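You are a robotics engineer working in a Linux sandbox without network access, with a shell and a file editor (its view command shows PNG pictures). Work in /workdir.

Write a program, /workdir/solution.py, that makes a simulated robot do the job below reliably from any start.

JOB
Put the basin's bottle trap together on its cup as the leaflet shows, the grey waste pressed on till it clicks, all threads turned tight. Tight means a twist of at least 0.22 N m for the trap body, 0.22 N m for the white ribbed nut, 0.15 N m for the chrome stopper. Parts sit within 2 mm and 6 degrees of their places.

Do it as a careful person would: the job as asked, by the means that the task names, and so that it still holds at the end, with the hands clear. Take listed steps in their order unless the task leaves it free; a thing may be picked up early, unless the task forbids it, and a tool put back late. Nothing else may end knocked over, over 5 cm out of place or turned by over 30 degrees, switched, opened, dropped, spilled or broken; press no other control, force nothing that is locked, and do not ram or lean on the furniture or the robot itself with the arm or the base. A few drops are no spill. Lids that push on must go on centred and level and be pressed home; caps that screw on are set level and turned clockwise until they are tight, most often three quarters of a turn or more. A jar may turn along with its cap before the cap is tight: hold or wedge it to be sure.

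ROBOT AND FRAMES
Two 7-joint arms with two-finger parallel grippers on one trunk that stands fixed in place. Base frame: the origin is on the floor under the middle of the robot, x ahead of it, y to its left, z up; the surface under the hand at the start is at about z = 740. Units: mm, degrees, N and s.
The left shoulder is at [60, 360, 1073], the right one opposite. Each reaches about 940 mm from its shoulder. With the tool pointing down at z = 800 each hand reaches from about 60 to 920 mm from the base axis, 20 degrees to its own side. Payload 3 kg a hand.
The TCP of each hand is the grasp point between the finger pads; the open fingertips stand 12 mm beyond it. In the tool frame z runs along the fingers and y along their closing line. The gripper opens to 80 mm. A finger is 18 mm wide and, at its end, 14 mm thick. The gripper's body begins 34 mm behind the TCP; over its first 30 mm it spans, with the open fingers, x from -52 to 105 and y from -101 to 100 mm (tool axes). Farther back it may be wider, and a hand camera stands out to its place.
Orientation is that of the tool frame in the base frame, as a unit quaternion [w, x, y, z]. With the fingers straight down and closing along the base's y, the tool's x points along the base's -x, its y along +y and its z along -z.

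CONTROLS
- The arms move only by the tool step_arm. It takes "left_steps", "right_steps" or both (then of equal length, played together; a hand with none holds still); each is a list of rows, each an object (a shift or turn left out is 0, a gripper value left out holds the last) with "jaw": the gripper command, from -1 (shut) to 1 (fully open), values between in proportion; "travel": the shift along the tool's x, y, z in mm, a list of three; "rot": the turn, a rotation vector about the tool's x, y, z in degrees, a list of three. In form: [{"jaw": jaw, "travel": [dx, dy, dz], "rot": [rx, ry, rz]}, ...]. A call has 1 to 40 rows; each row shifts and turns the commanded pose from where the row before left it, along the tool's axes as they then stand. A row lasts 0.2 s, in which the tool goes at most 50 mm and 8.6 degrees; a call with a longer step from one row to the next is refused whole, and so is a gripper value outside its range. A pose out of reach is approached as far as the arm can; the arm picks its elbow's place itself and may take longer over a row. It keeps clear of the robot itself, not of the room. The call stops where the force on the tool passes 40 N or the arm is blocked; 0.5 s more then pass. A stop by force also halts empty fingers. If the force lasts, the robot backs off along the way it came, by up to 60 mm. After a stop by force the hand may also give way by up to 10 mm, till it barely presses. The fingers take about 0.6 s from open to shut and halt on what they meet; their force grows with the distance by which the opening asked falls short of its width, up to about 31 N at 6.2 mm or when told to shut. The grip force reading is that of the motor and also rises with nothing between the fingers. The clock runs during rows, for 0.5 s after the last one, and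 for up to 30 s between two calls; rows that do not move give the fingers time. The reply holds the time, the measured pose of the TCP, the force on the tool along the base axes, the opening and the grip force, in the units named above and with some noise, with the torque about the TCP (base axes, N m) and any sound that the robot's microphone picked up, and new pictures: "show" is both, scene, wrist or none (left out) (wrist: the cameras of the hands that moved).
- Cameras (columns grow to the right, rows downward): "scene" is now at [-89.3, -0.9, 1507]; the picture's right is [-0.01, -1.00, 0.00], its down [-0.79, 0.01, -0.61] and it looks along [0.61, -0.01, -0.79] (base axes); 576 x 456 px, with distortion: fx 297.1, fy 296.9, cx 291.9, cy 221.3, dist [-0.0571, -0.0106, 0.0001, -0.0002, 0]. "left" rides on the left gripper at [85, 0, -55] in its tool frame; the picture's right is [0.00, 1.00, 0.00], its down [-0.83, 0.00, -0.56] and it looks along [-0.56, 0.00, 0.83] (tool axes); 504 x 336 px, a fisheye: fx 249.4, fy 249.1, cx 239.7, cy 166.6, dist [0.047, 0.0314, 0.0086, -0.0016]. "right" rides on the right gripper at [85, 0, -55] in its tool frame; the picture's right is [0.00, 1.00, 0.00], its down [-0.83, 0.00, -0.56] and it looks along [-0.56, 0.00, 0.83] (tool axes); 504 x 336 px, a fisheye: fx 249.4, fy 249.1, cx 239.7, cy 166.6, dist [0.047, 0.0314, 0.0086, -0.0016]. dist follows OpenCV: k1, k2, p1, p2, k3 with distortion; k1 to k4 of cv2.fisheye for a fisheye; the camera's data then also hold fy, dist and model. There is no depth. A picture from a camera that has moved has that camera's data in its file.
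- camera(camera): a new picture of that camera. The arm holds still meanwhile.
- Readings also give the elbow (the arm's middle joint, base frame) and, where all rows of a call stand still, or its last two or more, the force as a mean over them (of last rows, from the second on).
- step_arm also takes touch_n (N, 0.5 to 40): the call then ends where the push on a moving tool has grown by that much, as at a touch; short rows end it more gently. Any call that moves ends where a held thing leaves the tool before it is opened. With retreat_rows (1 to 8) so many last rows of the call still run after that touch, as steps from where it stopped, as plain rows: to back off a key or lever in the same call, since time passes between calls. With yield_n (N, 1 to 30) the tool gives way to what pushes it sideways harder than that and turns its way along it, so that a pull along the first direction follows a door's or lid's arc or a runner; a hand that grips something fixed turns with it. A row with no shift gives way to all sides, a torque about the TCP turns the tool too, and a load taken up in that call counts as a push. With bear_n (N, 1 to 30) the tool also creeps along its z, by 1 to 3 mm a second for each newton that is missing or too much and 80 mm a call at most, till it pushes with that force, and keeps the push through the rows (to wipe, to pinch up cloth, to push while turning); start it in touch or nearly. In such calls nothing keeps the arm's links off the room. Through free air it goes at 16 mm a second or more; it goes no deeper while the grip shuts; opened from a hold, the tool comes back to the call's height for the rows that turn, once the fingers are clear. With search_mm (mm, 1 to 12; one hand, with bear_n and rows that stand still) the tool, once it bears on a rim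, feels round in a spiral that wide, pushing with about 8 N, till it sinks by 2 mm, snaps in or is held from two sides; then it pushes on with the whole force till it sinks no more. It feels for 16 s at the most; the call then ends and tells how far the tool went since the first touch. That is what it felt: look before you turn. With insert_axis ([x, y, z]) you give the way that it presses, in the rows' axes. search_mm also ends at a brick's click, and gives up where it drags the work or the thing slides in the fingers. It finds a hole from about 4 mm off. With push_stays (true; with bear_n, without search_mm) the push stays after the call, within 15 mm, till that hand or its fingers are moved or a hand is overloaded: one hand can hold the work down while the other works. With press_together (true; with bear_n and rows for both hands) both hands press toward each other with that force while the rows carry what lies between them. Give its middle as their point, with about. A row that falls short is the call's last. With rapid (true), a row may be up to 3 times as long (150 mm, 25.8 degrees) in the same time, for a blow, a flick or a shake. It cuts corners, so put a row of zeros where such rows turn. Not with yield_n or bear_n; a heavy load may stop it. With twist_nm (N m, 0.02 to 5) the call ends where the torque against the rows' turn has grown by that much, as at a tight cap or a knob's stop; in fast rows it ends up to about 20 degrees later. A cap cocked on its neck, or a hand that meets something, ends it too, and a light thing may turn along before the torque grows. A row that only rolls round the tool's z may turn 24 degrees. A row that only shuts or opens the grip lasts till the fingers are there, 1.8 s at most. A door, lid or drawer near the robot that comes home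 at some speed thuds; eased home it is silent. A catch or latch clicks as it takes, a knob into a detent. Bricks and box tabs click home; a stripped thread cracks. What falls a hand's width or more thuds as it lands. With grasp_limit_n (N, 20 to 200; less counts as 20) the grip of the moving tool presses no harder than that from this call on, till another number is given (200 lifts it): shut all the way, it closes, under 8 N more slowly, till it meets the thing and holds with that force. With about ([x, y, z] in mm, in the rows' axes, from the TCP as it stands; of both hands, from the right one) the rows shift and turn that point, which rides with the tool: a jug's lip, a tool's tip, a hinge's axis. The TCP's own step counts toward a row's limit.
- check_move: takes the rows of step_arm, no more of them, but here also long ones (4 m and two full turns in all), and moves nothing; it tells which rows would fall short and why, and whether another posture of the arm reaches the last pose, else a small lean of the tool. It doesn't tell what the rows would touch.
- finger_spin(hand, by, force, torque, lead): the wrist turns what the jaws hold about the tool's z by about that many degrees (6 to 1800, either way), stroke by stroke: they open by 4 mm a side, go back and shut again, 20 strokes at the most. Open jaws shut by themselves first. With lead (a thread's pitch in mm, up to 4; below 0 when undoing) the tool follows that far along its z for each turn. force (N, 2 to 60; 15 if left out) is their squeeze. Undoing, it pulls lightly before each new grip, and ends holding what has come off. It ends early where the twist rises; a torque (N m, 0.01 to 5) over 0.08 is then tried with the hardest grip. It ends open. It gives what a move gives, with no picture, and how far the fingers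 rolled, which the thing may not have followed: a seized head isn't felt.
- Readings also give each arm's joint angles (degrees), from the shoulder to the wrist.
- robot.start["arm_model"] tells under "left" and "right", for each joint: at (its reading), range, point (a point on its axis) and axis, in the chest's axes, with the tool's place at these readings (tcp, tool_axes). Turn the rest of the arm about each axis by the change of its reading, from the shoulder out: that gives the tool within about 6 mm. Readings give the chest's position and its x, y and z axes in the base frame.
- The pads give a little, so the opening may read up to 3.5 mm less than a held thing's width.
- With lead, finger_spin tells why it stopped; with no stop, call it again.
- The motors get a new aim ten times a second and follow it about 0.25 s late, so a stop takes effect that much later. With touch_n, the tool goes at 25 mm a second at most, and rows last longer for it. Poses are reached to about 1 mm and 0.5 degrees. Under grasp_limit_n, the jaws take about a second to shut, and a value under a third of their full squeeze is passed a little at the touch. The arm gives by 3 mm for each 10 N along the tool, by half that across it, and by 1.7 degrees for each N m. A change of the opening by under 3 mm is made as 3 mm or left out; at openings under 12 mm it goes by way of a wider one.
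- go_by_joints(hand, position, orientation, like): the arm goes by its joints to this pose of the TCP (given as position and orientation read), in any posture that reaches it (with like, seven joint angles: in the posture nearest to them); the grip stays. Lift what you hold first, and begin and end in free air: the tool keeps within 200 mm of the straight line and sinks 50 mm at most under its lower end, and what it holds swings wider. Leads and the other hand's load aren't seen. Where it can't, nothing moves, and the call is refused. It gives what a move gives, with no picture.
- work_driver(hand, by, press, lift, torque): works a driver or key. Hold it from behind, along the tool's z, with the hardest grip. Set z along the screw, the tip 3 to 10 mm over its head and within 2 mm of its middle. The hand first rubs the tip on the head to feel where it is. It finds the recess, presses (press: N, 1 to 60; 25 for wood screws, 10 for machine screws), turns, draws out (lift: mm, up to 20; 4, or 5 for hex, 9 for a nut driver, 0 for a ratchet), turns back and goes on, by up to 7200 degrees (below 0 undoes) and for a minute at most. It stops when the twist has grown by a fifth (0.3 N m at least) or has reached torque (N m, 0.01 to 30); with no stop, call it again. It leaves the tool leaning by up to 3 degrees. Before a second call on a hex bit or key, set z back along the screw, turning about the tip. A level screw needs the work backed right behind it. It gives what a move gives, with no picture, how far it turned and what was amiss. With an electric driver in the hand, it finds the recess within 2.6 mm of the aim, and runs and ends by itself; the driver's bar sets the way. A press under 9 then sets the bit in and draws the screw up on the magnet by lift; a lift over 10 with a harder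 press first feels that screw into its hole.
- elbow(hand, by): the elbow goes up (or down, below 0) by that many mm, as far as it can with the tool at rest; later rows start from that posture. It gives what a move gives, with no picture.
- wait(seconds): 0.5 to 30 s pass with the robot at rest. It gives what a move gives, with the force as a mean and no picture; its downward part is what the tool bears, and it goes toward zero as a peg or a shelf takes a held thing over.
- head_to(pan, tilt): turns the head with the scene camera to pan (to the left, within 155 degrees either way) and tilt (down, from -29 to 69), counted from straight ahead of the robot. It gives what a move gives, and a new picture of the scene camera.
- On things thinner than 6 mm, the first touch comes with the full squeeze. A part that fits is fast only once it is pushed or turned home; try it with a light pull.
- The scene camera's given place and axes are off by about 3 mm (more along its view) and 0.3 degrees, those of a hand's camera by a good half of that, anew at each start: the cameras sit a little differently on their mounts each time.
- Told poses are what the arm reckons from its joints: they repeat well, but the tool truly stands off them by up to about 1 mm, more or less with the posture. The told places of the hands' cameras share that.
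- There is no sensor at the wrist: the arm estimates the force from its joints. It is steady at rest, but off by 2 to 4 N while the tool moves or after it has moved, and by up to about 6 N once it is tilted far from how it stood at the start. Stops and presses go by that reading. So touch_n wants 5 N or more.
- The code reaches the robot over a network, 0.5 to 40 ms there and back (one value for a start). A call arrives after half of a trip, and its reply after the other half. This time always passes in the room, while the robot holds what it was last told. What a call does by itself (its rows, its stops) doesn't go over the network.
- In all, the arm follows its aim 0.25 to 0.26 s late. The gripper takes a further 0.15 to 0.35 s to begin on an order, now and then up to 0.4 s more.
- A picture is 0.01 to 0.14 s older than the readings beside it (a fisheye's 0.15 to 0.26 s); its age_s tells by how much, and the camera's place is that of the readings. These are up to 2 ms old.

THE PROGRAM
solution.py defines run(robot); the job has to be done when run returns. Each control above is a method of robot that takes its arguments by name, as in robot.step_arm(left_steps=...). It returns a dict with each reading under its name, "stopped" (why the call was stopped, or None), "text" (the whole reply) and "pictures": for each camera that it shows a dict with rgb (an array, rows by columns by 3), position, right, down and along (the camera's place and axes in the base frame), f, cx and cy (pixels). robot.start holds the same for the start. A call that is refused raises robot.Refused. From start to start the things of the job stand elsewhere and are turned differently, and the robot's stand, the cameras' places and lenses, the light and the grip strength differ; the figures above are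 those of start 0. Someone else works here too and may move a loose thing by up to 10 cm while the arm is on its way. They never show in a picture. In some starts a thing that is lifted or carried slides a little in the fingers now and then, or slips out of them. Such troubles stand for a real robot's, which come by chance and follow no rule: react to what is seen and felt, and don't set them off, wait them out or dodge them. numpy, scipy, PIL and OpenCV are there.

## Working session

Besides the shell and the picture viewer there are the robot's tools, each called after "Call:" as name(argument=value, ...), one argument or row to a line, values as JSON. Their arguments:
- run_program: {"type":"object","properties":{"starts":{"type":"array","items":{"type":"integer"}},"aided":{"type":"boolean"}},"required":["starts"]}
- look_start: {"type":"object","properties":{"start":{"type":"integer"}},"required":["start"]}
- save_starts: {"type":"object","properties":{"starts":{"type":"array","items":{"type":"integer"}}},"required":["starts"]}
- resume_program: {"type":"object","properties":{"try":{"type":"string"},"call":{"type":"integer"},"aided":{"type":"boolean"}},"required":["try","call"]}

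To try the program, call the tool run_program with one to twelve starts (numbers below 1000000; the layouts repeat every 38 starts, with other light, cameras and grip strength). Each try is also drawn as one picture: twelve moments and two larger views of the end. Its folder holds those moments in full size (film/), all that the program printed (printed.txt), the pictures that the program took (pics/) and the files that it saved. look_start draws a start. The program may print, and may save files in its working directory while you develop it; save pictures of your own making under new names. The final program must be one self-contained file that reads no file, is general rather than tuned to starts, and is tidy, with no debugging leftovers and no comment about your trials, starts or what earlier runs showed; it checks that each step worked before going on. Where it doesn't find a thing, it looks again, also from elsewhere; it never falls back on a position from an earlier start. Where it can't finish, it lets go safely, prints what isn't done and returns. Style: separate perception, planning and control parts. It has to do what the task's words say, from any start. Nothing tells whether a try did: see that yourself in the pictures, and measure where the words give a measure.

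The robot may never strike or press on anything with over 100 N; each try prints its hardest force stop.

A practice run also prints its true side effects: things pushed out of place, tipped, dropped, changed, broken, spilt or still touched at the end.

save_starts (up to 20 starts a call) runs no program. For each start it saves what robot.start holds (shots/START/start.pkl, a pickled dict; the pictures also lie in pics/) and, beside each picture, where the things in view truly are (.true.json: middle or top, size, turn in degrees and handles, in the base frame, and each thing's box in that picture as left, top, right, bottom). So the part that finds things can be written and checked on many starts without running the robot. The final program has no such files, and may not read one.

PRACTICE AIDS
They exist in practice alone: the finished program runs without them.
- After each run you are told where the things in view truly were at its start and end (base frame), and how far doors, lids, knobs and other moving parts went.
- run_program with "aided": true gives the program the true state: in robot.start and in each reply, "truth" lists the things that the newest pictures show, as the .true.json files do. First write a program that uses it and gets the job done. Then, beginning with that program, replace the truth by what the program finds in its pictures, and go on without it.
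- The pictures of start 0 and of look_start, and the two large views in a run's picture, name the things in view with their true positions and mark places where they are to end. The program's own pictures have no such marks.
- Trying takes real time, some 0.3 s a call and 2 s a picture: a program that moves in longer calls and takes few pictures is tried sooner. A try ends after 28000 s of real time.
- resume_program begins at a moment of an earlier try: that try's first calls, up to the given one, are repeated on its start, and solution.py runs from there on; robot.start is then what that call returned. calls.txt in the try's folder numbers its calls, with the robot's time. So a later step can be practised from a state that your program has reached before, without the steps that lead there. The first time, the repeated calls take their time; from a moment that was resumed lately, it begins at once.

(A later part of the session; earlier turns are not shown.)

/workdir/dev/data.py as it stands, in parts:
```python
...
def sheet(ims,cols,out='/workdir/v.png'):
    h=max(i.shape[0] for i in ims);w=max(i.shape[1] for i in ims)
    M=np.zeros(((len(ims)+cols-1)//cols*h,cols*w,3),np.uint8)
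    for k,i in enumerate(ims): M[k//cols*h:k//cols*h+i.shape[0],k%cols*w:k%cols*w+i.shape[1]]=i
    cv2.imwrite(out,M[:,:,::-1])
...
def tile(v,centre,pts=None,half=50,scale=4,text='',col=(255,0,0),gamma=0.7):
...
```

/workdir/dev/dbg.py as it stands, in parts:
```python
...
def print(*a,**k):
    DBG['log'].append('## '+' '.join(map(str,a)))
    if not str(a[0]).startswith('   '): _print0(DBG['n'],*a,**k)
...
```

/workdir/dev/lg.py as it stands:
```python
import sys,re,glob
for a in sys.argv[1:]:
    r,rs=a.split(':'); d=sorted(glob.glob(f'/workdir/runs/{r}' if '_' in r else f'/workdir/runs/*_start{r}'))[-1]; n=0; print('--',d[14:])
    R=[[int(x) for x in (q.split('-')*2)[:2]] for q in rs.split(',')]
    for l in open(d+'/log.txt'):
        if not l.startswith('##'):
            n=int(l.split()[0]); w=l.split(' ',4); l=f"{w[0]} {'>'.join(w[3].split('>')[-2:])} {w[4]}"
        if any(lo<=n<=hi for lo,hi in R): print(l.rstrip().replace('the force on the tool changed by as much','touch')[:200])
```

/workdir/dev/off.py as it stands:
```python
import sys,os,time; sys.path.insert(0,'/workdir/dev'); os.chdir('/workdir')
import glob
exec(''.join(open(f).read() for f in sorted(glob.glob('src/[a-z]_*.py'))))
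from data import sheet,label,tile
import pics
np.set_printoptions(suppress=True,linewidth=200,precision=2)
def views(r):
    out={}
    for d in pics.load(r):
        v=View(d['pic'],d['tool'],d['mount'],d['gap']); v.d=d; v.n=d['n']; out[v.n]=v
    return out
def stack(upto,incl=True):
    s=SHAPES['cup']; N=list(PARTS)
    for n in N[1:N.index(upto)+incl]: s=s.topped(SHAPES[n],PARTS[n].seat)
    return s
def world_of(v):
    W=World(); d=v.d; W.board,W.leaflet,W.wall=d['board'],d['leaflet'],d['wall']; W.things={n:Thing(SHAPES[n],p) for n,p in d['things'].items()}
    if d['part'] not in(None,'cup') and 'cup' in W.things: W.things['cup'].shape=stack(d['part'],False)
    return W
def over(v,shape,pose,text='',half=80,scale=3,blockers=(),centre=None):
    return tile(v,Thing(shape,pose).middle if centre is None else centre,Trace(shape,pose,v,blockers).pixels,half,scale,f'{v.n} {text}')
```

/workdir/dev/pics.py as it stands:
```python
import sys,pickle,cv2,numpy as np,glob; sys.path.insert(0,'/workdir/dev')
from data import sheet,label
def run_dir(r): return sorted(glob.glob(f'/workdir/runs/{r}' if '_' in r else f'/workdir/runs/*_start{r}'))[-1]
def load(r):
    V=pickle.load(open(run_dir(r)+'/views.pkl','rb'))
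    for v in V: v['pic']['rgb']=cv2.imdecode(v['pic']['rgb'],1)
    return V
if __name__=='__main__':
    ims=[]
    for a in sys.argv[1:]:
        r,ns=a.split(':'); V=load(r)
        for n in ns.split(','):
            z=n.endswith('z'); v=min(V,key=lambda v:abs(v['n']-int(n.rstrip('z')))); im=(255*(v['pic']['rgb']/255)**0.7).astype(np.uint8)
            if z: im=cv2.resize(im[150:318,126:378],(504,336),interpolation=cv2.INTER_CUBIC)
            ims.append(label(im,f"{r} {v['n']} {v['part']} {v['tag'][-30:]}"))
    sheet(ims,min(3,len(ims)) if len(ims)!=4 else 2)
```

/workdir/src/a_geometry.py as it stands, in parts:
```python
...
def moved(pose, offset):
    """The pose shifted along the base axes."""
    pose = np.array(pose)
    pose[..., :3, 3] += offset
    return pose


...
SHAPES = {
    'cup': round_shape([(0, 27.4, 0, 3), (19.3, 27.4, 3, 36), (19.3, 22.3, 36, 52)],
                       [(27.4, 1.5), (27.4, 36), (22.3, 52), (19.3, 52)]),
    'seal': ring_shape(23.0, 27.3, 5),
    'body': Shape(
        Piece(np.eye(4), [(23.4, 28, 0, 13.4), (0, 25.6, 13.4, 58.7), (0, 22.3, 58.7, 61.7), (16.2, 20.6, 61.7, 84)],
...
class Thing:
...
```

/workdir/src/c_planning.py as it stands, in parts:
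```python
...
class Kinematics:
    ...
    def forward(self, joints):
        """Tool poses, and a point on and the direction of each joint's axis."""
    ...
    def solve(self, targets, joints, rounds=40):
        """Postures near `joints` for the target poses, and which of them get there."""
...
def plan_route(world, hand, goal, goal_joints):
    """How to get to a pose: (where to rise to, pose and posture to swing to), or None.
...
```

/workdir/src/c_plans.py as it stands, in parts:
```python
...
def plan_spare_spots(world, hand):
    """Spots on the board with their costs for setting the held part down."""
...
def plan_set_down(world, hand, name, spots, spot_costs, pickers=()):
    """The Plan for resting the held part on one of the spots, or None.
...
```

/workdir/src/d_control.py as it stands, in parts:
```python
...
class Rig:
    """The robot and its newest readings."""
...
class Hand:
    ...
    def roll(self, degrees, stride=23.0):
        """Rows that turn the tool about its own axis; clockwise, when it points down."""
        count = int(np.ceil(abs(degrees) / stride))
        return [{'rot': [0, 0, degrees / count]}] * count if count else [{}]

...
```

Call:
run_program(
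  starts=[18,0,7,12,19,31],
  aided=true,
)

```text
start 18: the program ran to its end; ended at 315 s after 159 calls; force stops 0; side effects: trap body is still touched; picture: runs/041_start18/film.png
truly, at the start (base frame, mm): trap cup middle [630.0, 103.0, 776.0], turned -154.0 degrees; red seal middle [537.0, 177.0, 760.0], turned -90.0 degrees; chrome pipe middle [731.0, -165.0, 796.0], turned 159.0 degrees; blue washer middle [686.0, -68.0, 754.0], turned 12.0 degrees; black gasket middle [677.0, -233.0, 761.0], turned -90.0 degrees; chrome strainer middle [627.0, 191.0, 756.0], turned 51.0 degrees; trap body middle [527.0, 348.0, 774.0], turned 152.0 degrees; white ribbed nut middle [487.0, 49.0, 761.0], turned -69.0 degrees; grey waste middle [524.0, -203.0, 775.0], turned 89.0 degrees; chrome stopper middle [729.0, 274.0, 762.0], turned -37.0 degrees; trap parts board middle [607.0, 27.0, 749.0], turned -90.0 degrees
truly, at the end (base frame, mm): trap cup middle [702.0, 67.0, 776.0], turned -72.0 degrees; red seal middle [702.0, 68.0, 789.0], turned 67.0 degrees; chrome pipe middle [731.0, -165.0, 796.0], turned 159.0 degrees; blue washer middle [686.0, -68.0, 754.0], turned 12.0 degrees; black gasket middle [677.0, -233.0, 761.0], turned -90.0 degrees; chrome strainer middle [627.0, 191.0, 756.0], turned 51.0 degrees; trap body middle [687.0, 71.0, 833.0], turned 166.0 degrees; white ribbed nut middle [487.0, 49.0, 761.0], turned -69.0 degrees; grey waste middle [524.0, -203.0, 775.0], turned 89.0 degrees; chrome stopper middle [729.0, 274.0, 762.0], turned -37.0 degrees; trap parts board middle [607.0, 27.0, 749.0], turned -90.0 degrees; trap leaflet middle [906.0, -20.0, 873.0], turned -93.0 degrees
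137 While fitting the trap body: no free way for the right hand.
148 While fitting the trap body: no free way for the right hand.
159 While fitting the trap body: no free way for the right hand.
159 Trouble the trap body could not be fitted
calls 159 pictures 40 cpu 39

start 0: the program ran to its end; ended at 526 s after 270 calls; force stops 0; side effects: trap nut is still touched; picture: runs/041_start0/film.png
truly, at the start (base frame, mm): trap cup middle [539.0, -2.0, 776.0], turned -110.0 degrees; red seal middle [440.0, 163.0, 760.0], turned -84.0 degrees; chrome pipe middle [354.0, 48.0, 786.0], turned 3.0 degrees; blue washer middle [464.0, -305.0, 754.0], turned 38.0 degrees; black gasket middle [619.0, -231.0, 761.0], turned -84.0 degrees; chrome strainer middle [579.0, 98.0, 756.0], turned 99.0 degrees; trap body middle [421.0, 367.0, 767.0], turned 9.0 degrees; white ribbed nut middle [466.0, 247.0, 761.0], turned -176.0 degrees; grey waste middle [638.0, -52.0, 775.0], turned -110.0 degrees; chrome stopper middle [529.0, -144.0, 762.0], turned 76.0 degrees; trap leaflet middle [854.0, -34.0, 873.0], turned -85.0 degrees; trap parts board middle [524.0, 21.0, 749.0], turned -84.0 degrees
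truly, at the end (base frame, mm): trap cup middle [438.0, -17.0, 776.0], turned 80.0 degrees; chrome pipe middle [438.0, -17.0, 877.0], turned 90.0 degrees; blue washer middle [439.0, -16.0, 921.0], turned 46.0 degrees; black gasket middle [619.0, -231.0, 761.0], turned -84.0 degrees; chrome strainer middle [579.0, 98.0, 756.0], turned 99.0 degrees; trap body middle [427.0, -6.0, 833.0], turned 133.0 degrees; white ribbed nut middle [439.0, -15.0, 925.0], turned 91.0 degrees; grey waste middle [638.0, -52.0, 775.0], turned -110.0 degrees; chrome stopper middle [529.0, -144.0, 762.0], turned 76.0 degrees; trap parts board middle [524.0, 21.0, 749.0], turned -84.0 degrees; trap leaflet middle [854.0, -34.0, 873.0], turned -85.0 degrees
226 While fitting the white ribbed nut: the white ribbed nut stuck 53 mm too high.
248 While fitting the white ribbed nut: the white ribbed nut stuck 43 mm too high.
270 While fitting the white ribbed nut: the white ribbed nut stuck 42 mm too high.
270 Trouble the white ribbed nut could not be fitted
calls 270 pictures 63 cpu 56

start 7: the program ran to its end; ended at 371 s after 184 calls; force stops 0; side effects: trap pipe is still touched; picture: runs/041_start7/film.png
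truly, at the start (base frame, mm): trap cup middle [659.0, -43.0, 776.0], turned 99.0 degrees; red seal middle [604.0, 65.0, 760.0], turned -91.0 degrees; chrome pipe middle [632.0, -239.0, 796.0], turned -38.0 degrees; blue washer middle [730.0, -45.0, 754.0], turned 66.0 degrees; black gasket middle [736.0, -347.0, 761.0], turned -91.0 degrees; chrome strainer middle [827.0, -280.0, 747.0], turned 143.0 degrees; trap body middle [641.0, 236.0, 774.0], turned -29.0 degrees; white ribbed nut middle [526.0, 75.0, 759.0], turned -91.0 degrees; grey waste middle [558.0, -378.0, 775.0], turned -87.0 degrees; chrome stopper middle [570.0, -200.0, 762.0], turned 30.0 degrees
truly, at the end (base frame, mm): trap cup middle [708.0, 84.0, 776.0], turned 81.0 degrees; red seal middle [708.0, 85.0, 788.0], turned -25.0 degrees; chrome pipe middle [712.0, 101.0, 985.0], turned -6.0 degrees; blue washer middle [730.0, -45.0, 754.0], turned 66.0 degrees; black gasket middle [736.0, -347.0, 761.0], turned -91.0 degrees; chrome strainer middle [828.0, -280.0, 747.0], turned 143.0 degrees; trap body middle [694.0, 91.0, 833.0], turned 154.0 degrees; white ribbed nut middle [526.0, 75.0, 759.0], turned -91.0 degrees; grey waste middle [558.0, -378.0, 775.0], turned -87.0 degrees; chrome stopper middle [570.0, -200.0, 762.0], turned 30.0 degrees; trap parts board middle [671.0, -86.0, 749.0], turned -91.0 degrees; trap leaflet middle [1058.0, -41.0, 873.0], turned -73.0 degrees
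182 While fitting the chrome pipe: the right hand fell 40 mm short.
183 While fitting the chrome pipe: the right hand fell 49 mm short.
184 While fitting the chrome pipe: the right hand fell 39 mm short.
184 Trouble the chrome pipe could not be fitted
calls 184 pictures 42 cpu 41

start 12: the program ran to its end; ended at 574 s after 281 calls; force stops 2, the hardest at 156 N; side effects: trap nut is still touched; trap pipe is still touched; picture: runs/041_start12/film.png
truly, at the start (base frame, mm): trap cup middle [550.0, 117.0, 776.0], turned 42.0 degrees; red seal middle [456.0, 295.0, 760.0], turned -80.0 degrees; chrome pipe middle [551.0, -168.0, 796.0], turned -117.0 degrees; blue washer middle [436.0, 55.0, 754.0], turned 78.0 degrees; black gasket middle [663.0, -86.0, 761.0], turned -80.0 degrees; chrome strainer middle [650.0, 21.0, 756.0], turned -27.0 degrees; trap body middle [561.0, 499.0, 771.0], turned 48.0 degrees; white ribbed nut middle [597.0, 270.0, 761.0], turned -179.0 degrees; grey waste middle [470.0, -92.0, 775.0], turned -112.0 degrees; chrome stopper middle [424.0, 172.0, 762.0], turned -132.0 degrees; trap parts board middle [550.0, 159.0, 749.0], turned -80.0 degrees; trap leaflet middle [887.0, 166.0, 873.0], turned -67.0 degrees
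truly, at the end (base frame, mm): trap cup middle [529.0, 139.0, 777.0], turned 104.0 degrees; red seal middle [529.0, 139.0, 792.0], turned 12.0 degrees; chrome pipe middle [532.0, 138.0, 881.0], turned -85.0 degrees; blue washer middle [532.0, 138.0, 883.0], turned 77.0 degrees; black gasket middle [663.0, -86.0, 761.0], turned -80.0 degrees; chrome strainer middle [650.0, 21.0, 756.0], turned -27.0 degrees; trap body middle [544.0, 146.0, 837.0], turned 28.0 degrees; white ribbed nut middle [532.0, 138.0, 887.0], turned -83.0 degrees; grey waste middle [470.0, -92.0, 775.0], turned -112.0 degrees; chrome stopper middle [424.0, 172.0, 762.0], turned -132.0 degrees; trap parts board middle [550.0, 159.0, 749.0], turned -80.0 degrees; trap leaflet middle [887.0, 166.0, 873.0], turned -67.0 degrees
276 While fitting the white ribbed nut: the white ribbed nut stuck 3 mm too high.
279 While fitting the white ribbed nut: the left hand was stopped: stopped in row 8 (left hand): the force on the tool passed its limit at 52 N (the readings are from after the stop); the commanded pose is now the measured one.
281 While fitting the white ribbed nut: the left hand was stopped: stopped (left hand): the force on the tool passed its limit at 156 N (the readings are from after the stop); the commanded pose is now the measured one.
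281 Trouble the white ribbed nut could not be fitted
calls 281 pictures 61 cpu 58

start 19: the program ran to its end; ended at 160 s after 80 calls; force stops 0; side effects: trap body is still touched; picture: runs/041_start19/film.png
truly, at the start (base frame, mm): trap cup middle [507.0, -123.0, 776.0], turned -65.0 degrees; red seal middle [500.0, 5.0, 760.0], turned -101.0 degrees; chrome pipe middle [428.0, -410.0, 796.0], turned -110.0 degrees; blue washer middle [389.0, -465.0, 754.0], turned 130.0 degrees; black gasket middle [560.0, -424.0, 761.0], turned -101.0 degrees; chrome strainer middle [618.0, 51.0, 756.0], turned 163.0 degrees; trap body middle [678.0, -208.0, 771.0], turned -69.0 degrees; white ribbed nut middle [418.0, 48.0, 757.0], turned -51.0 degrees; grey waste middle [501.0, -294.0, 775.0], turned 167.0 degrees; chrome stopper middle [421.0, -169.0, 762.0], turned -117.0 degrees; trap parts board middle [541.0, -156.0, 749.0], turned -101.0 degrees; trap leaflet middle [906.0, -260.0, 873.0], turned -119.0 degrees
truly, at the end (base frame, mm): trap cup middle [557.0, -121.0, 776.0], turned -48.0 degrees; red seal middle [558.0, -120.0, 788.0], turned -139.0 degrees; chrome pipe middle [428.0, -410.0, 796.0], turned -110.0 degrees; blue washer middle [389.0, -465.0, 754.0], turned 130.0 degrees; black gasket middle [560.0, -424.0, 761.0], turned -101.0 degrees; chrome strainer middle [618.0, 51.0, 756.0], turned 163.0 degrees; trap body middle [680.0, -208.0, 1052.0], turned -69.0 degrees; white ribbed nut middle [418.0, 48.0, 757.0], turned -51.0 degrees; grey waste middle [501.0, -293.0, 775.0], turned 167.0 degrees; chrome stopper middle [421.0, -169.0, 762.0], turned -117.0 degrees; trap parts board middle [541.0, -156.0,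 749.0], turned -101.0 degrees; trap leaflet middle [906.0, -260.0, 873.0], turned -119.0 degrees
76 While fitting the trap body: go_by_joints was refused: it found no way there; nothing moved.
78 While fitting the trap body: go_by_joints was refused: it found no way there; nothing moved.
80 While fitting the trap body: go_by_joints was refused: it found no way there; nothing moved.
80 Trouble the trap body could not be fitted
calls 80 pictures 23 cpu 35

start 31: the program ran to its end; ended at 337 s after 173 calls; force stops 0; side effects: trap body is still touched; picture: runs/041_start31/film.png
truly, at the start (base frame, mm): trap cup middle [618.0, 28.0, 776.0], turned 138.0 degrees; red seal middle [553.0, 143.0, 760.0], turned -87.0 degrees; chrome pipe middle [771.0, -111.0, 796.0], turned 73.0 degrees; blue washer middle [474.0, 15.0, 750.0], turned -123.0 degrees; black gasket middle [715.0, -259.0, 761.0], turned -87.0 degrees; chrome strainer middle [622.0, -153.0, 756.0], turned 101.0 degrees; trap body middle [647.0, 325.0, 774.0], turned -43.0 degrees; white ribbed nut middle [752.0, 97.0, 761.0], turned 0.0 degrees; grey waste middle [584.0, -305.0, 775.0], turned -167.0 degrees; chrome stopper middle [638.0, 124.0, 762.0], turned -160.0 degrees; trap parts board middle [631.0, -3.0, 749.0], turned -87.0 degrees
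truly, at the end (base frame, mm): trap cup middle [644.0, -23.0, 776.0], turned -134.0 degrees; red seal middle [644.0, -22.0, 788.0], turned -41.0 degrees; chrome pipe middle [771.0, -111.0, 796.0], turned 73.0 degrees; blue washer middle [474.0, 14.0, 750.0], turned -123.0 degrees; black gasket middle [715.0, -259.0, 761.0], turned -87.0 degrees; chrome strainer middle [622.0, -153.0, 756.0], turned 101.0 degrees; trap body middle [631.0, -15.0, 833.0], turned 146.0 degrees; white ribbed nut middle [752.0, 97.0, 761.0], turned 0.0 degrees; grey waste middle [584.0, -305.0, 775.0], turned -167.0 degrees; chrome stopper middle [638.0, 123.0, 762.0], turned -160.0 degrees; trap parts board middle [631.0, -3.0, 749.0], turned -87.0 degrees; trap leaflet middle [962.0, -31.0, 873.0], turned -92.0 degrees
131 While fitting the trap body: no free way for the right hand.
159 While fitting the trap body: no free way for the right hand.
173 While fitting the trap body: no free way for the right hand.
173 Trouble the trap body could not be fitted
calls 173 pictures 38 cpu 40
```

```bash
cd /workdir; grep -A3 PID /tmp/top.txt | cut -c1-90 | head -8; for d in runs/041*; do echo $d $(stat -c %y $d/log.txt | cut -c12-19); done; python dev/lg.py 18:133-137 0:196-203,220-228 7:177-182 12:272-281 19:72-76; grep -h "inspect\|landed\|twists\| press " runs/041*/log.txt | sort | cut -c7-100 | awk '{k=$1" "$2; $1="";$2=""; a[k]=a[k]";"$0} END{for(k in a) print k,a[k]}'; grep -h "stroke" runs/041*/log.txt | cut -c14- | tr '\n' ';'
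```

```text
  PID USER      PR  NI    VIRT    RES    SHR S  %CPU  %MEM     TIME+ COMMAND
 2295 agent     20   0  738364 361448  54916 R  34.4   8.9   0:09.89 python3.13
 2299 agent     20   0  739384 362060  55200 R  34.4   8.9   0:16.51 python3.13
 2319 agent     20   0  626168 243812  54120 R  34.4   6.0   0:05.34 python3.13
--
  PID USER      PR  NI    VIRT    RES    SHR S  %CPU  %MEM     TIME+ COMMAND
 2295 agent     20   0  526840 149860  55428 R  93.4   3.7   0:24.36 python3.13
 2316 agent     20   0   19048  15408   8816 S   4.9   0.4   0:00.31 python3.13
runs/041_start0 21:48:08
runs/041_start12 21:50:33
runs/041_start18 21:39:22
runs/041_start19 21:34:16
runs/041_start31 21:41:01
runs/041_start7 21:42:01
-- 041_start18
133 look_at>look l [683.3 99.1 945.7] F[0.8 -0.9 -0.5] Tz-0.18 g56.4/0 q-51 |body [687, 71] z[791, 875] t0 y166 |cup [702, 67] z[750, 802] t0 y-72
## find_trap 0.63 at[701.7  66.4] d[-0.3 -0.5] yaw 167
##    inspect body 0.65 [ 0.1  0.8 -0.7] 0.4
134 come_over>travel l [701.3 65.9 894.9] F[-0.9 -0.1 0.5] Tz-0.08 g56.4/0 q-18
135 tighten l [701.7 66.3 894.9] F[-0.1 -0.2 -0.5] Tz-0.1 g56.4/0 q82
136 tighten>feel l [701.8 66.2 868.4] F[-0.4 -0.2 -1.2] Tz-0.12 g56.4/0 q81
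137 grip>set_gap l [701.7 66.3 868.5] F[-0.6 -0.1 -1.2] Tz-0.1 g40.9/31 q81
## While fitting the trap body: no free way for the right hand.
-- 041_start0
196 press>feel l [452.4 -6.1 935.4] F[-0.6 -2.3 1.1] Tz0.13 g5.5/19 q-15 STOP touch
##    landed washer 0.2
197 let_go>set_gap l [452.4 -6.1 935.4] F[-0.6 -2.3 0.6] Tz0.13 g15.6/0 q-15
198 rise>move l [452.4 -6.1 969.4] F[0.8 -1.6 0.7] Tz0.0 g15.6/0 q-15
199 come_over>set_gap l [452.3 -6.0 969.7] F[0.8 -1.9 0.4] Tz-0.01 g34.5/0 q-15
200 come_over>travel l [436.9 -15.7 949.8] F[-0.3 -0.5 1.2] Tz-0.05 g34.5/0 q12
201 press>feel l [438.0 -16.8 932.5] F[0.1 -2.9 3.3] Tz0.12 g34.8/1 q14 STOP touch
##    press washer 36.5
202 press_home>move l [437.5 -15.7 949.9] F[0.5 -1.5 1.4] Tz-0.06 g34.5/0 q13
203 look_at>travel l [393.5 10.5 990.7] F[0.4 -1.2 1.4] Tz0.04 g34.5/0 q26
220 pick>look r [467.1 247.3 831.5] F[1.3 0.9 -0.6] Tz0.0 g50.2/31 q-6 |nut [467, 247] z[805, 827] t0 y-176 |cup [437, -17] z[750, 802] t0 y80
## find_load d[-0.1  0.  -0. ] at[ 0.3  0.  26.7] lean 0.0 fit 0.54
221 hover>travel r [468.0 -50.9 1018.2] F[1.5 0.8 -0.5] Tz-0.02 g50.2/31 q85
222 travel>move r [468.1 -50.3 968.3] F[1.0 0.2 -0.2] Tz-0.09 g50.2/31 q85
223 hover>look r [468.3 -50.3 968.4] F[1.3 0.2 -0.8] Tz-0.09 g50.2/32 q85 |nut [468, -50] z[941, 964] t0 y74 |cup [437, -17] z[750, 802] t0 y80
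## find_load d[ 0.  0. -0.] at[ 0.4  0.  26.7] lean 0.0 fit 0.49
## find_top 0.53 at[440.7 -15.7] d[3.  1.6]
224 put_on>move r [437.4 -18.0 968.3] F[0.9 1.1 -1.8] Tz-0.01 g50.2/31 q90
225 bring_over>creep r [441.0 -16.0 954.0] F[0.2 0.4 0.0] Tz0.08 g50.2/31 q90
226 press>feel r [441.1 -15.6 951.5] F[-0.1 -0.8 -0.5] Tz0.0 g50.2/31 q90 STOP touch
## While fitting the white ribbed nut: the white ribbed nut stuck 53 mm too high.
227 rise>move r [441.0 -16.1 1003.7] F[-0.3 1.1 -0.4] Tz-0.17 g50.2/31 q89
228 set_down>travel r [563.0 209.9 831.7] F[0.5 1.7 0.0] Tz0.07 g50.2/31 q-41
-- 041_start7
177 pick>feel r [632.1 -239.3 831.6] F[0.6 -0.7 -0.2] Tz0.06 g47.1/0 q-4
178 grip>set_gap r [632.2 -239.3 831.6] F[0.9 -1.0 0.3] Tz0.06 g31.7/39 q-4
179 pick>look r [632.7 -239.4 887.0] F[0.8 -0.3 0.8] Tz-0.03 g31.5/38 q-4 |pipe [633, -239] z[805, 898] t0 y-38 |cup [708, 84] z[750, 802] t0 y81
## find_load d[ 0.6 -0.   0. ] at[ 0.4 -0.  81.9] lean 0.0 fit 0.51
180 hover>travel r [720.6 -72.6 950.8] F[1.6 -0.8 -0.3] Tz0.0 g31.5/39 q-9
181 hover>travel r [704.4 94.9 1016.6] F[1.3 -0.2 0.3] Tz-0.17 g31.5/39 q-14
182 travel>move r [714.1 102.0 1001.5] F[1.0 -0.9 0.2] Tz-0.06 g31.5/40 q-14
## While fitting the chrome pipe: the right hand fell 40 mm short.
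-- 041_start12
272 travel>move l [654.5 192.9 967.6] F[1.1 1.5 -0.2] Tz0.1 g50.0/36 q91
273 hover>look l [654.5 192.9 967.6] F[1.3 1.9 -0.1] Tz0.03 g50.0/36 q91 |nut [655, 193] z[941, 963] t0 y2 |cup [645, 149] z[750, 802] t0 y-169
## find_load d[-0. -0. -0.] at[ 0.6 -0.  26.3] lean 0.0 fit 0.56
## find_top 0.56 at[645.3 149.6] d[-0.1  0.9]
274 put_on>move l [644.8 148.8 967.6] F[2.0 1.6 0.4] Tz0.0 g50.0/36 q96
275 bring_over>creep l [645.7 150.1 952.9] F[1.6 1.8 0.4] Tz-0.15 g50.0/36 q96
276 press>feel l [645.5 149.8 901.7] F[0.4 2.4 0.3] Tz-0.18 g50.0/36 q96 STOP touch
## While fitting the white ribbed nut: the white ribbed nut stuck 3 mm too high.
277 rise>move l [645.6 150.9 953.4] F[-0.8 0.3 -0.6] Tz-0.16 g50.0/36 q96
278 set_down>travel l [528.1 141.4 1011.2] F[1.2 1.8 -1.9] Tz-0.22 g50.0/36 q15
279 travel>move l [531.7 139.4 894.5] F[1.0 1.9 -0.5] Tz-0.09 g50.2/36 q16 STOP the force on the tool passed its limit a
## While fitting the white ribbed nut: the left hand was stopped: stopped in row 8 (left hand): the force on the tool passed its limit at 52 N (the readings are from after the stop); the commanded pos
280 rise>move l [531.7 139.8 946.8] F[-0.1 0.5 -3.1] Tz-0.19 g50.2/36 q15
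281 set_down>travel l [533.5 138.1 892.3] F[-0.1 0.3 3.7] Tz-0.19 g50.2/36 q15 STOP the force on the tool passed its limit a
## While fitting the white ribbed nut: the left hand was stopped: stopped (left hand): the force on the tool passed its limit at 156 N (the readings are from after the stop); the commanded pose is now
## Trouble the white ribbed nut could not be fitted
-- 041_start19
72 pick>move r [621.2 -221.2 802.7] F[1.6 0.1 1.3] Tz0.07 g57.0/0 q48
73 pick>feel r [641.5 -206.9 778.7] F[-0.7 1.3 2.0] Tz-0.07 g57.0/0 q48
74 grip>set_gap r [641.4 -207.1 778.8] F[-0.9 1.0 2.1] Tz-0.04 g40.0/34 q48
75 pick>look r [641.8 -207.6 833.7] F[-0.6 1.3 -0.5] Tz-0.18 g40.0/34 q54 |body [680, -208] z[787, 865] t88 y-69 |cup [557, -121] z[750, 802] t0 y-48
## find_load d[-0.3  0.4  2.5] at[51.4  0.4 58.7] lean 42.5 fit 0.60
## While fitting the trap body: go_by_joints was refused: it found no way there; nothing moved.
3s washer ;  inspect>locate_trap>look_round>look_at>travel l [644.8 196.9 987.8] F[1.3 1.8 0.0] T;  inspect>locate_trap>look_round>look_at>travel l [595.9 150.1 987.0] F[1.3 1.8 -0.5]
2s pipe ;  inspect>locate_trap>look_round>look_at>travel l [689.4 149.9 987.2] F[0.5 0.0 -1.1] Tz;  inspect>locate_trap>look_round>look_at>look l [689.4 149.9 987.4] F[0.3 0.0 -1.3] Tz-0
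0s pipe ;  inspect>locate_trap>look_round>look_at>travel r [393.9 -42.8 989.8] F[-0.3 0.3 -1.3] T;  inspect>locate_trap>look_round>look_at>travel l [641.8 197.8 987.3] F[0.3 1.4 -1.0] Tz
1s body ;  inspect>locate_trap>look_round>look_at>look l [678.2 -3.1 945.2] F[-0.8 0.6 1.6] Tz0.1;  inspect>locate_trap>look_round>look_at>look l [454.9 17.1 945.2] F[0.5 -0.8 -0.4] Tz-0;  inspect>locate_trap>look_round>look_at>look l [678.8 151.4 942.5] F[1.1 1.1 -0.3] Tz-0;  inspect>locate_trap>look_round>look_at>travel l [685.4 120.0 947.4] F[1.9 0.3 -1.5] Tz
landed washer ;  0.2;  2.5
1s washer ;  inspect>locate_trap>look_round>look_at>look l [644.4 197.5 987.4] F[0.6 1.8 -0.2] Tz
1s pipe ;  inspect>locate_trap>look_round>look_at>look r [394.0 -42.6 989.7] F[-0.2 0.6 -0.8] Tz-;  inspect>locate_trap>look_round>look_at>look l [641.8 197.8 987.4] F[0.3 1.2 -1.0] Tz-0
2s body ;  inspect>locate_trap>look_round>look_at>look l [685.5 119.6 947.6] F[2.1 0.3 -1.5] Tz-0;  inspect>locate_trap>look_round>look_at>travel l [681.6 33.8 945.4] F[0.4 -0.2 -1.3] Tz;  inspect>locate_trap>look_round>look_at>look l [681.6 33.5 945.3] F[0.7 -0.2 -1.2] Tz-0;  inspect>locate_trap>look_round>look_at>choose>park>travel r [380.4 -399.6 1149.8] F[-0
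4s body ;  inspect>locate_trap>look_round>look_at>travel l [624.8 11.9 945.6] F[-1.5 1.4 -1.3] Tz;  inspect>locate_trap>look_round>look_at>look l [624.6 11.7 945.4] F[-1.4 1.4 -1.4] Tz0.;  inspect>locate_trap>look_round>look_at>travel l [644.4 188.8 942.7] F[-0.3 0.4 0.5] Tz;  inspect>locate_trap>look_round>look_at>look l [644.3 188.5 942.5] F[-0.4 0.2 0.3] Tz-0;  inspect>locate_trap>look_round>look_at>look l [683.2 33.8 945.4] F[0.2 -0.5 -0.7] Tz0.;  inspect>locate_trap>look_round>look_at>look l [664.6 10.6 945.5] F[-0.3 0.3 -0.8] Tz0.
inspect pipe ;  0.7 [ 0.3 -0.3 2.6] 0.3;  0.72 [-0.4 -0.3 2.6] 0.6;  0.78 [ 0.4 -0.5 0.1] 0.2;  0.79 [-0.1 0.4 2.6] 1.2
0s washer ;  inspect>locate_trap>look_round>look_at>look l [463.2 28.0 990.7] F[-0.5 -0.4 0.6] Tz;  inspect>locate_trap>look_round>look_at>travel l [644.4 197.4 987.4] F[0.6 1.9 -0.3]
9s washer ;  inspect>locate_trap>look_round>look_at>travel l [463.3 28.0 990.7] F[-0.5 -0.3 0.6]
8s washer ;  inspect>locate_trap>look_round>look_at>look l [643.5 196.4 987.3] F[2.1 -0.4 -0.1] T
4s pipe ;  inspect>locate_trap>look_round>look_at>travel l [593.8 151.4 987.5] F[0.6 -0.2 0.1] Tz;  inspect>locate_trap>look_round>look_at>look l [593.9 151.7 987.8] F[0.7 0.3 -0.4] Tz-0
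3s body ;  inspect>locate_trap>look_round>look_at>travel l [683.0 34.2 945.8] F[0.7 -0.5 -0.6] Tz;  inspect>locate_trap>look_round>look_at>travel l [664.9 11.1 945.6] F[-0.4 0.9 -1.0] Tz
5s body ;  inspect>locate_trap>look_round>look_at>travel l [734.4 85.1 995.6] F[-0.8 0.5 -1.4] Tz
inspect body ;  0.57 [-0.3 -0.2 -0.7] 0.2;  0.59 [-0.2 -0.3 -0.6] 0.3;  0.62 [-0.1 0.8 -0.8] 0.2;  0.63 [-0.4 -0. 0.2] 0.4;  0.65 [ 0.1 0.8 -0.7] 0.4;  0.68 [-0.4 0.8 -0.3] 0.7;  0.69 [-0.5 0.3 -0.3] 0.5;  0.69 [-1.2 -0.4 2.4] 0.4;  0.7 [ 0.2 0.4 -0.8] 0.1
s seal ;  inspect>locate_trap>look_round>look_at>travel r [553.3 -119.6 879.3] F[0.2 0.1 0.0] Tz-;  inspect>locate_trap>look_round>look_at>look r [553.3 -119.6 878.9] F[-0.2 0.1 0.0] Tz-0;  inspect>locate_trap>look_round>look_at>travel r [554.4 -124.5 878.8] F[0.7 -0.8 0.0] Tz;  inspect>locate_trap>look_round>look_at>travel l [429.6 -7.0 879.6] F[-0.6 -1.3 0.1] Tz0;  inspect>locate_trap>look_round>look_at>look r [554.4 -124.5 878.9] F[0.6 -0.8 -0.1] Tz0;  inspect>locate_trap>look_round>look_at>travel l [692.5 68.3 879.3] F[-0.4 -1.0 -1.0] Tz;  inspect>locate_trap>look_round>look_at>travel l [635.5 -18.2 879.5] F[-1.0 2.3 1.6] Tz-;  inspect>locate_trap>look_round>look_at>travel l [695.2 90.0 884.9] F[1.1 0.4 -2.3] Tz-0;  inspect>locate_trap>look_round>look_at>look l [429.7 -7.3 879.4] F[-0.6 -1.3 0.2] Tz0.0;  inspect>locate_trap>look_round>look_at>look l [692.4 68.2 879.4] F[-0.4 -1.1 -0.7] Tz-0;  inspect>locate_trap>look_round>look_at>look l [636.2 -18.3 879.7] F[-0.5 2.2 1.0] Tz-0.;  inspect>locate_trap>look_round>look_at>look l [695.4 89.9 884.9] F[1.1 0.4 -2.2] Tz-0.1;  inspect>locate_trap>look_round>look_at>travel l [438.5 -5.2 879.8] F[0.3 -0.6 1.0] Tz0.;  inspect>locate_trap>look_round>look_at>travel l [696.5 72.6 878.7] F[-1.1 -2.2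 -0.9] Tz;  inspect>locate_trap>look_round>look_at>travel l [644.2 -16.3 880.0] F[-0.2 2.1 -0.2] Tz;  inspect>locate_trap>look_round>look_at>travel l [700.9 100.7 884.7] F[0.1 0.1 -0.7] Tz-;  inspect>locate_trap>look_round>look_at>look l [438.4 -5.3 879.8] F[0.3 -0.6 1.0] Tz0.04;  inspect>locate_trap>look_round>look_at>travel r [635.0 150.2 879.7] F[0.9 -0.6 0.2] Tz0;  inspect>locate_trap>look_round>look_at>look l [696.6 71.7 879.0] F[-1.3 -2.1 -0.9] Tz-0;  inspect>locate_trap>look_round>look_at>look l [644.1 -16.3 880.0] F[-0.1 1.7 -0.3] Tz-0;  inspect>locate_trap>look_round>look_at>look l [700.8 100.6 884.6] F[0.0 0.0 -0.8] Tz-0.;  inspect>locate_trap>look_round>look_at>look r [635.1 150.3 879.8] F[0.5 -0.4 0.3] Tz0.1;  inspect>locate_trap>look_round>look_at>travel r [643.1 148.1 880.1] F[-0.3 -0.8 1.8] Tz;  inspect>locate_trap>look_round>look_at>look r [643.0 148.1 880.1] F[-0.4 -0.6 1.9] Tz-0;  inspect>locate_trap>look_round>look_at>travel l [697.7 70.2 878.9] F[-0.7 -0.3 0.0] Tz-;  inspect>locate_trap>look_round>look_at>travel l [702.2 98.7 884.1] F[0.7 0.5 0.3] Tz-0.;  inspect>locate_trap>look_round>look_at>look l [697.6 71.0 879.4] F[-1.3 0.2 -0.1] Tz-0.;  inspect>locate_trap>look_round>look_at>look l [702.3 98.4 884.6] F[0.6 0.4 0.3] Tz-0.09;  inspect>locate_trap>look_round>look_at>travel l [702.1 66.7 878.9] F[-1.1 -1.3 0.4] Tz-;  inspect>locate_trap>look_round>look_at>travel l [712.1 91.9 885.0] F[0.8 -0.1 -1.7] Tz-;  inspect>locate_trap>look_round>look_at>look l [702.2 66.7 879.1] F[-1.1 -1.4 0.3] Tz-0.;  inspect>locate_trap>look_round>look_at>look l [712.0 91.9 885.0] F[0.7 -0.1 -1.6] Tz-0.;  inspect>locate_trap>look_round>look_at>travel l [697.0 88.4 884.3] F[0.6 0.0 -1.4] Tz-0;  inspect>locate_trap>look_round>look_at>look l [697.0 88.2 884.2] F[0.7 -0.6 -1.2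] Tz-0.;  inspect>locate_trap>look_round>look_at>travel l [703.4 98.0 885.2] F[0.8 -0.2 -0.6] Tz-;  inspect>locate_trap>look_round>look_at>look l [703.2 97.6 885.1] F[0.6 -0.1 -0.5] Tz-0.
7s washer ;  inspect>locate_trap>look_round>look_at>look l [691.7 148.9 987.7] F[1.2 0.5 0.4] Tz-;  inspect>locate_trap>look_round>look_at>travel l [643.5 196.3 987.2] F[2.0 -0.5 0.0]
twists [0. ;  0.12 0.08 0.12 0.12 0.12 0.1 0.12 0.18 0.23 0.26 0.16 0.18 0.24 0.29 0.16];  0.31 0.52 0.74];  0.38 0.58 0.49];  0.38 0.62 0.82]
inspect washer ;  0.63 [-0. -0.3 -7.3] 1.1;  0.7 [0.7 0.1 2.8] 1.8;  0.71 [ 0.8 -0. 3.2] 2.3;  0.76 [-0.4 -1. 2.5] 0.3
6s washer ;  inspect>locate_trap>look_round>look_at>look l [393.7 10.2 990.8] F[0.4 -1.2 1.6] Tz0;  inspect>locate_trap>look_round>look_at>travel l [596.2 150.5 987.7] F[1.8 1.6 -0.4];  inspect>locate_trap>look_round>look_at>look l [596.6 150.6 987.7] F[1.6 1.8 -0.3] Tz;  inspect>locate_trap>look_round>look_at>travel l [691.8 148.8 987.8] F[1.3 0.4 0.4] T
5s pipe ;  inspect>locate_trap>look_round>look_at>travel r [462.1 -60.5 989.6] F[0.1 0.4 -1.9] Tz;  inspect>locate_trap>look_round>look_at>look r [461.9 -60.4 989.7] F[0.1 0.5 -1.6] Tz-0
6s body ;  inspect>locate_trap>look_round>look_at>travel>move l [734.4 85.5 945.3] F[-0.2 -0.8 0.;  inspect>locate_trap>look_round>look_at>travel l [644.8 16.3 945.4] F[-2.3 -0.4 -0.5] T;  inspect>locate_trap>look_round>look_at>travel l [667.9 84.6 945.9] F[0.2 -1.4 -0.7] Tz;  inspect>locate_trap>look_round>look_at>look l [668.1 84.5 945.8] F[0.3 -1.6 -0.8] Tz0.
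landed body ;  -0.2;  -0.3;  -0.4;  -0.7;  -3.2
5s washer ;  inspect>locate_trap>look_round>look_at>travel l [393.5 10.5 990.7] F[0.4 -1.2 1.4] T
press pipe ;  0.7;  2.8;  2.8;  2.9;  2.9
6s pipe ;  inspect>locate_trap>look_round>look_at>travel l [593.8 150.5 987.4] F[1.4 0.1 -0.1] Tz
8s pipe ;  inspect>locate_trap>look_round>look_at>travel l [641.7 198.5 988.0] F[1.4 1.5 0.8] Tz-;  inspect>locate_trap>look_round>look_at>travel l [642.6 197.6 987.4] F[-0.4 1.2 -1.6] T
7s body ;  inspect>locate_trap>look_round>look_at>travel l [469.6 -37.6 946.3] F[0.4 -1.4 0.6] Tz;  inspect>locate_trap>look_round>look_at>look l [734.4 85.6 945.2] F[-0.3 -0.7 -0.2] Tz-;  inspect>locate_trap>look_round>look_at>look l [644.8 16.3 945.6] F[-1.9 0.4 -0.4] Tz0.;  inspect>locate_trap>look_round>look_at>travel l [743.6 107.1 998.1] F[1.4 0.5 -0.4] Tz;  inspect>locate_trap>look_round>look_at>travel l [669.3 85.4 945.5] F[-0.5 -1.1 -0.1] T;  inspect>locate_trap>look_round>look_at>travel l [611.2 -3.0 946.0] F[-0.6 2.1 0.4] Tz0
landed pipe ;  0.2;  2.9
7s pipe ;  inspect>locate_trap>look_round>look_at>look l [594.1 150.7 987.2] F[1.7 0.2 0.2] Tz-0.
9s pipe ;  inspect>locate_trap>look_round>look_at>look l [641.6 198.4 987.9] F[1.3 1.3 0.9] Tz-0.;  inspect>locate_trap>look_round>look_at>look l [642.6 197.5 987.6] F[-0.2 1.0 -1.1] Tz-
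8s body ;  inspect>locate_trap>look_round>look_at>look l [469.4 -37.5 946.0] F[0.0 -1.3 0.3] Tz-0;  inspect>locate_trap>look_round>look_at>travel>move l [743.6 107.2 947.6] F[1.9 1.0 0.8;  inspect>locate_trap>look_round>look_at>look l [668.9 85.0 945.8] F[-0.3 -0.8 -0.1] Tz-;  inspect>locate_trap>look_round>look_at>look l [611.2 -2.7 945.0] F[-0.5 2.1 0.0] Tz-0.
press washer ;  2.7;  2.8;  2.8;  2.9;  36.5
inspect seal ;  0.5 [-0.4 0.2 -1.5] 1.8;  0.51 [-0.2 -0.2 0.7] 1.3;  0.62 [ 0.3 -0.2 0.9] 0.8;  0.69 [0.1 0.1 0.6] 1.4;  0.71 [ 0.3 -0.2 0.8] 0.6;  0.72 [-0.7 0. 13.1] 2.1;  0.73 [ 0.7 0. 10.9] 2.3;  0.73 [-0.2 -0. -3. ] 0.7;  0.75 [-0.2 -0.2 10.8] 2.4
0s body ;  inspect>locate_trap>look_round>look_at>travel>move l [678.1 -3.2 945.4] F[-1.1 0.5 1.8;  inspect>locate_trap>look_round>look_at>travel l [454.9 17.3 945.1] F[0.4 -0.9 -0.5] Tz;  inspect>locate_trap>look_round>look_at>travel>move l [679.0 151.4 943.0] F[0.8 0.2 -0.;  inspect>locate_trap>look_round>look_at>travel l [683.1 99.0 945.9] F[0.8 -1.1 -0.6] Tz;  inspect>locate_trap>look_round>look_at>look l [683.3 99.1 945.7] F[0.8 -0.9 -0.5] Tz-0;  inspect>locate_trap>look_round>look_at>travel l [683.4 -23.2 945.4] F[0.6 1.9 0.2] Tz0;  inspect>locate_trap>look_round>look_at>look l [683.2 -23.3 945.2] F[1.1 2.0 0.3] Tz0.0;  inspect>locate_trap>look_round>look_at>choose>park>travel r [457.5 -189.9 1029.0] F[-3
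press seal ;  0.0;  0.1;  0.2;  0.4;  0.4;  13.7;  14.0;  14.1;  7.4
4s washer ;  inspect>locate_trap>look_round>look_at>look l [644.9 196.6 987.5] F[1.2 1.8 0.0] Tz0;  inspect>locate_trap>look_round>look_at>look l [595.8 150.0 987.2] F[1.4 1.9 0.4] Tz-
9s body ;  inspect>locate_trap>look_round>look_at>travel l [677.3 -3.4 995.4] F[0.3 2.8 0.6] Tz0.;  inspect>locate_trap>look_round>look_at>travel l [679.2 151.5 992.9] F[0.7 1.3 -0.8] Tz;  inspect>locate_trap>look_round>look_at>look l [743.6 107.0 947.7] F[2.0 1.0 0.1] Tz-0.
landed seal ;  -2.6;  0.1;  0.1;  0.2;  0.2;  0.9
1 [ 0.  -0.7 -0.2] 3.5 0.62;2 [ 0.3 -1.2  0.3] 2.0 0.63;3 [-0.3 -1.   0.2] 0.3 0.65;4 [-0.2 -1.3  0.1] -1.0 0.65;1 [-0.  -0.3  0.7] 4.1 0.54;2 [ 1.  -1.3  1.3] 3.3 0.57;3 [ 0.6 -0.6  1.2] 3.1 0.56;4 [ 0.7 -1.6  0.7] 2.5 0.57;1 [0.2 0.  0.2] 4.0 0.5;2 [ 0.9  0.8 -0.4] 2.4 0.55;3 [ 1.2 -1.1  0.3] 1.3 0.55;4 [-0.3 -0.2 -0.2] -0.7 0.53;1 [-0.2  0.3 -1.3] 3.2 0.52;2 [-0.1 -0.2  0.6] 2.6 0.52;3 [ 0.6  0.3 -0.5] 0.7 0.56;4 [ 1.2 -0.7  0.4] -0.9 0.55;1 [ 0.3 -0.8  1.1] 3.7 0.46;2 [-1.2 -0.3 -1.2] 1.7 0.46;3 [-0.3 -0.7 -0.2] 0.6 0.48;4 [ 1.7 -0.5 -0.6] -0.3 0.5;
```

```bash
cd /workdir
cat > /tmp/t.py <<'E'
exec(open('/workdir/dev/off.py').read())
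import pickle
class R: pass
r=R(); r.start=pickle.load(open('shots/19/start.pkl','rb')); rig=Rig(r); h=rig.hands[1]
v=views('19')[75]; W=world_of(v); rig.world=W
q=h.kinematics.solve(v.tool[None],np.array([0,15,0,110,0,90,54.]))[0][0]; print(q)
rig.readings.update({'right_position':v.tool[:3,3],'right_orientation':np.roll(Rotation.from_matrix(v.tool[:3,:3]).as_quat(),1),'right_joint angles':q,'right_finger_gap':40})
h.load=Thing(SHAPES['body'],v.d['load'])
p=plan_set_down(W,h,'body',*plan_spare_spots(W,h),rig.hands); print(p.tool,p.joints)
rt=plan_route(W,h,moved(p.tool,55*Z),p.joints); print(rt[0] is None,rt[1][:3,3]); print(h.kinematics.forward(np.linspace(q,rt[2],7))[0][:,:3,3].round())
V=views('0'); ims=[]
for n in (204,206): n=min(V,key=lambda k:abs(k-n)); ims.append(tile(V[n],[437,-17,905],None,60,3,str(n)))
n=min(V,key=lambda k:abs(k-193)); ims.append(tile(V[n],[447,-20,935],None,90,2,str(n)))
sheet(ims,3)
E
python /tmp/t.py; python dev/lg.py 0:190-195,204-207
```

```text
[ 19.95  27.78  -4.43 121.13 131.72  21.04  54.9 ]
[[  -0.24   -0.94    0.24  590.32]
 [  -0.66    0.34    0.66 -236.25]
 [  -0.71    0.     -0.71  826.22]
 [   0.      0.      0.      1.  ]] [   3.25   15.9     3.15  132.62   80.22   39.24 -132.97]
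True [ 590.32 -236.25  881.22]
[[ 642. -208.  834.]
 [ 641. -213.  845.]
 [ 638. -218.  855.]
 [ 631. -222.  863.]
 [ 621. -226.  871.]
 [ 607. -231.  877.]
 [ 590. -236.  881.]]
-- 041_start0
190 grip>set_gap l [479.8 -297.6 766.1] F[0.9 -0.8 0.9] Tz-0.1 g5.5/18 q-5
191 pick>look l [479.4 -297.3 820.7] F[-0.4 -1.4 0.8] Tz-0.01 g5.5/19 q-5 |washer [464, -305] z[805, 814] t0 y40 |cup [437, -17] z[750, 802] t0 y80
## find_load d[-1.1  0.1  0. ] at[ -0.4 -17.4  16.3] lean 0.0 fit 0.53
192 hover>travel l [477.0 -44.8 957.9] F[-0.1 -2.9 0.5] Tz0.03 g5.5/18 q-13
193 hover>look l [477.0 -45.3 957.7] F[-0.1 -2.9 0.5] Tz0.03 g5.5/18 q-13 |washer [462, -54] z[942, 951] t0 y46 |cup [437, -17] z[750, 802] t0 y80
## find_load d[-0.  -0.1  0. ] at[ -0.4 -17.5  16.3] lean 0.0 fit 0.57
## find_top 0.55 at[437.7 -16. ] d[-0.4  1.1]
194 put_on>move l [451.8 -7.5 956.7] F[0.2 -1.7 1.2] Tz-0.14 g5.5/19 q-14
195 bring_over>creep l [451.7 -6.5 943.4] F[-0.2 -2.0 1.8] Tz0.02 g5.5/19 q-14
204 look_at>look l [393.7 10.2 990.8] F[0.4 -1.2 1.6] Tz0.0 g34.5/0 q26 |washer [438, -16] z[907, 935] t24 y47 |cup [437, -17] z[750, 802] t0 y80
205 look_at>travel l [463.3 28.0 990.7] F[-0.5 -0.3 0.6] Tz0.1 g34.5/0 q-100
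206 look_at>look l [463.2 28.0 990.7] F[-0.5 -0.4 0.6] Tz0.09 g34.5/0 q-100 |washer [438, -16] z[907, 935] t24 y47 |cup [437, -17] z[750, 802] t0 y80
## find_trap 0.53 at[437.7 -17.3] d[-0.  -1.3] yaw 133
##    inspect washer 0.63 [-0.  -0.3 -7.3] 1.1
## BEGIN nut cpu 45
207 look_at>travel l [479.5 269.2 860.9] F[0.2 -0.4 1.5] Tz0.05 g34.5/0 q-130
```

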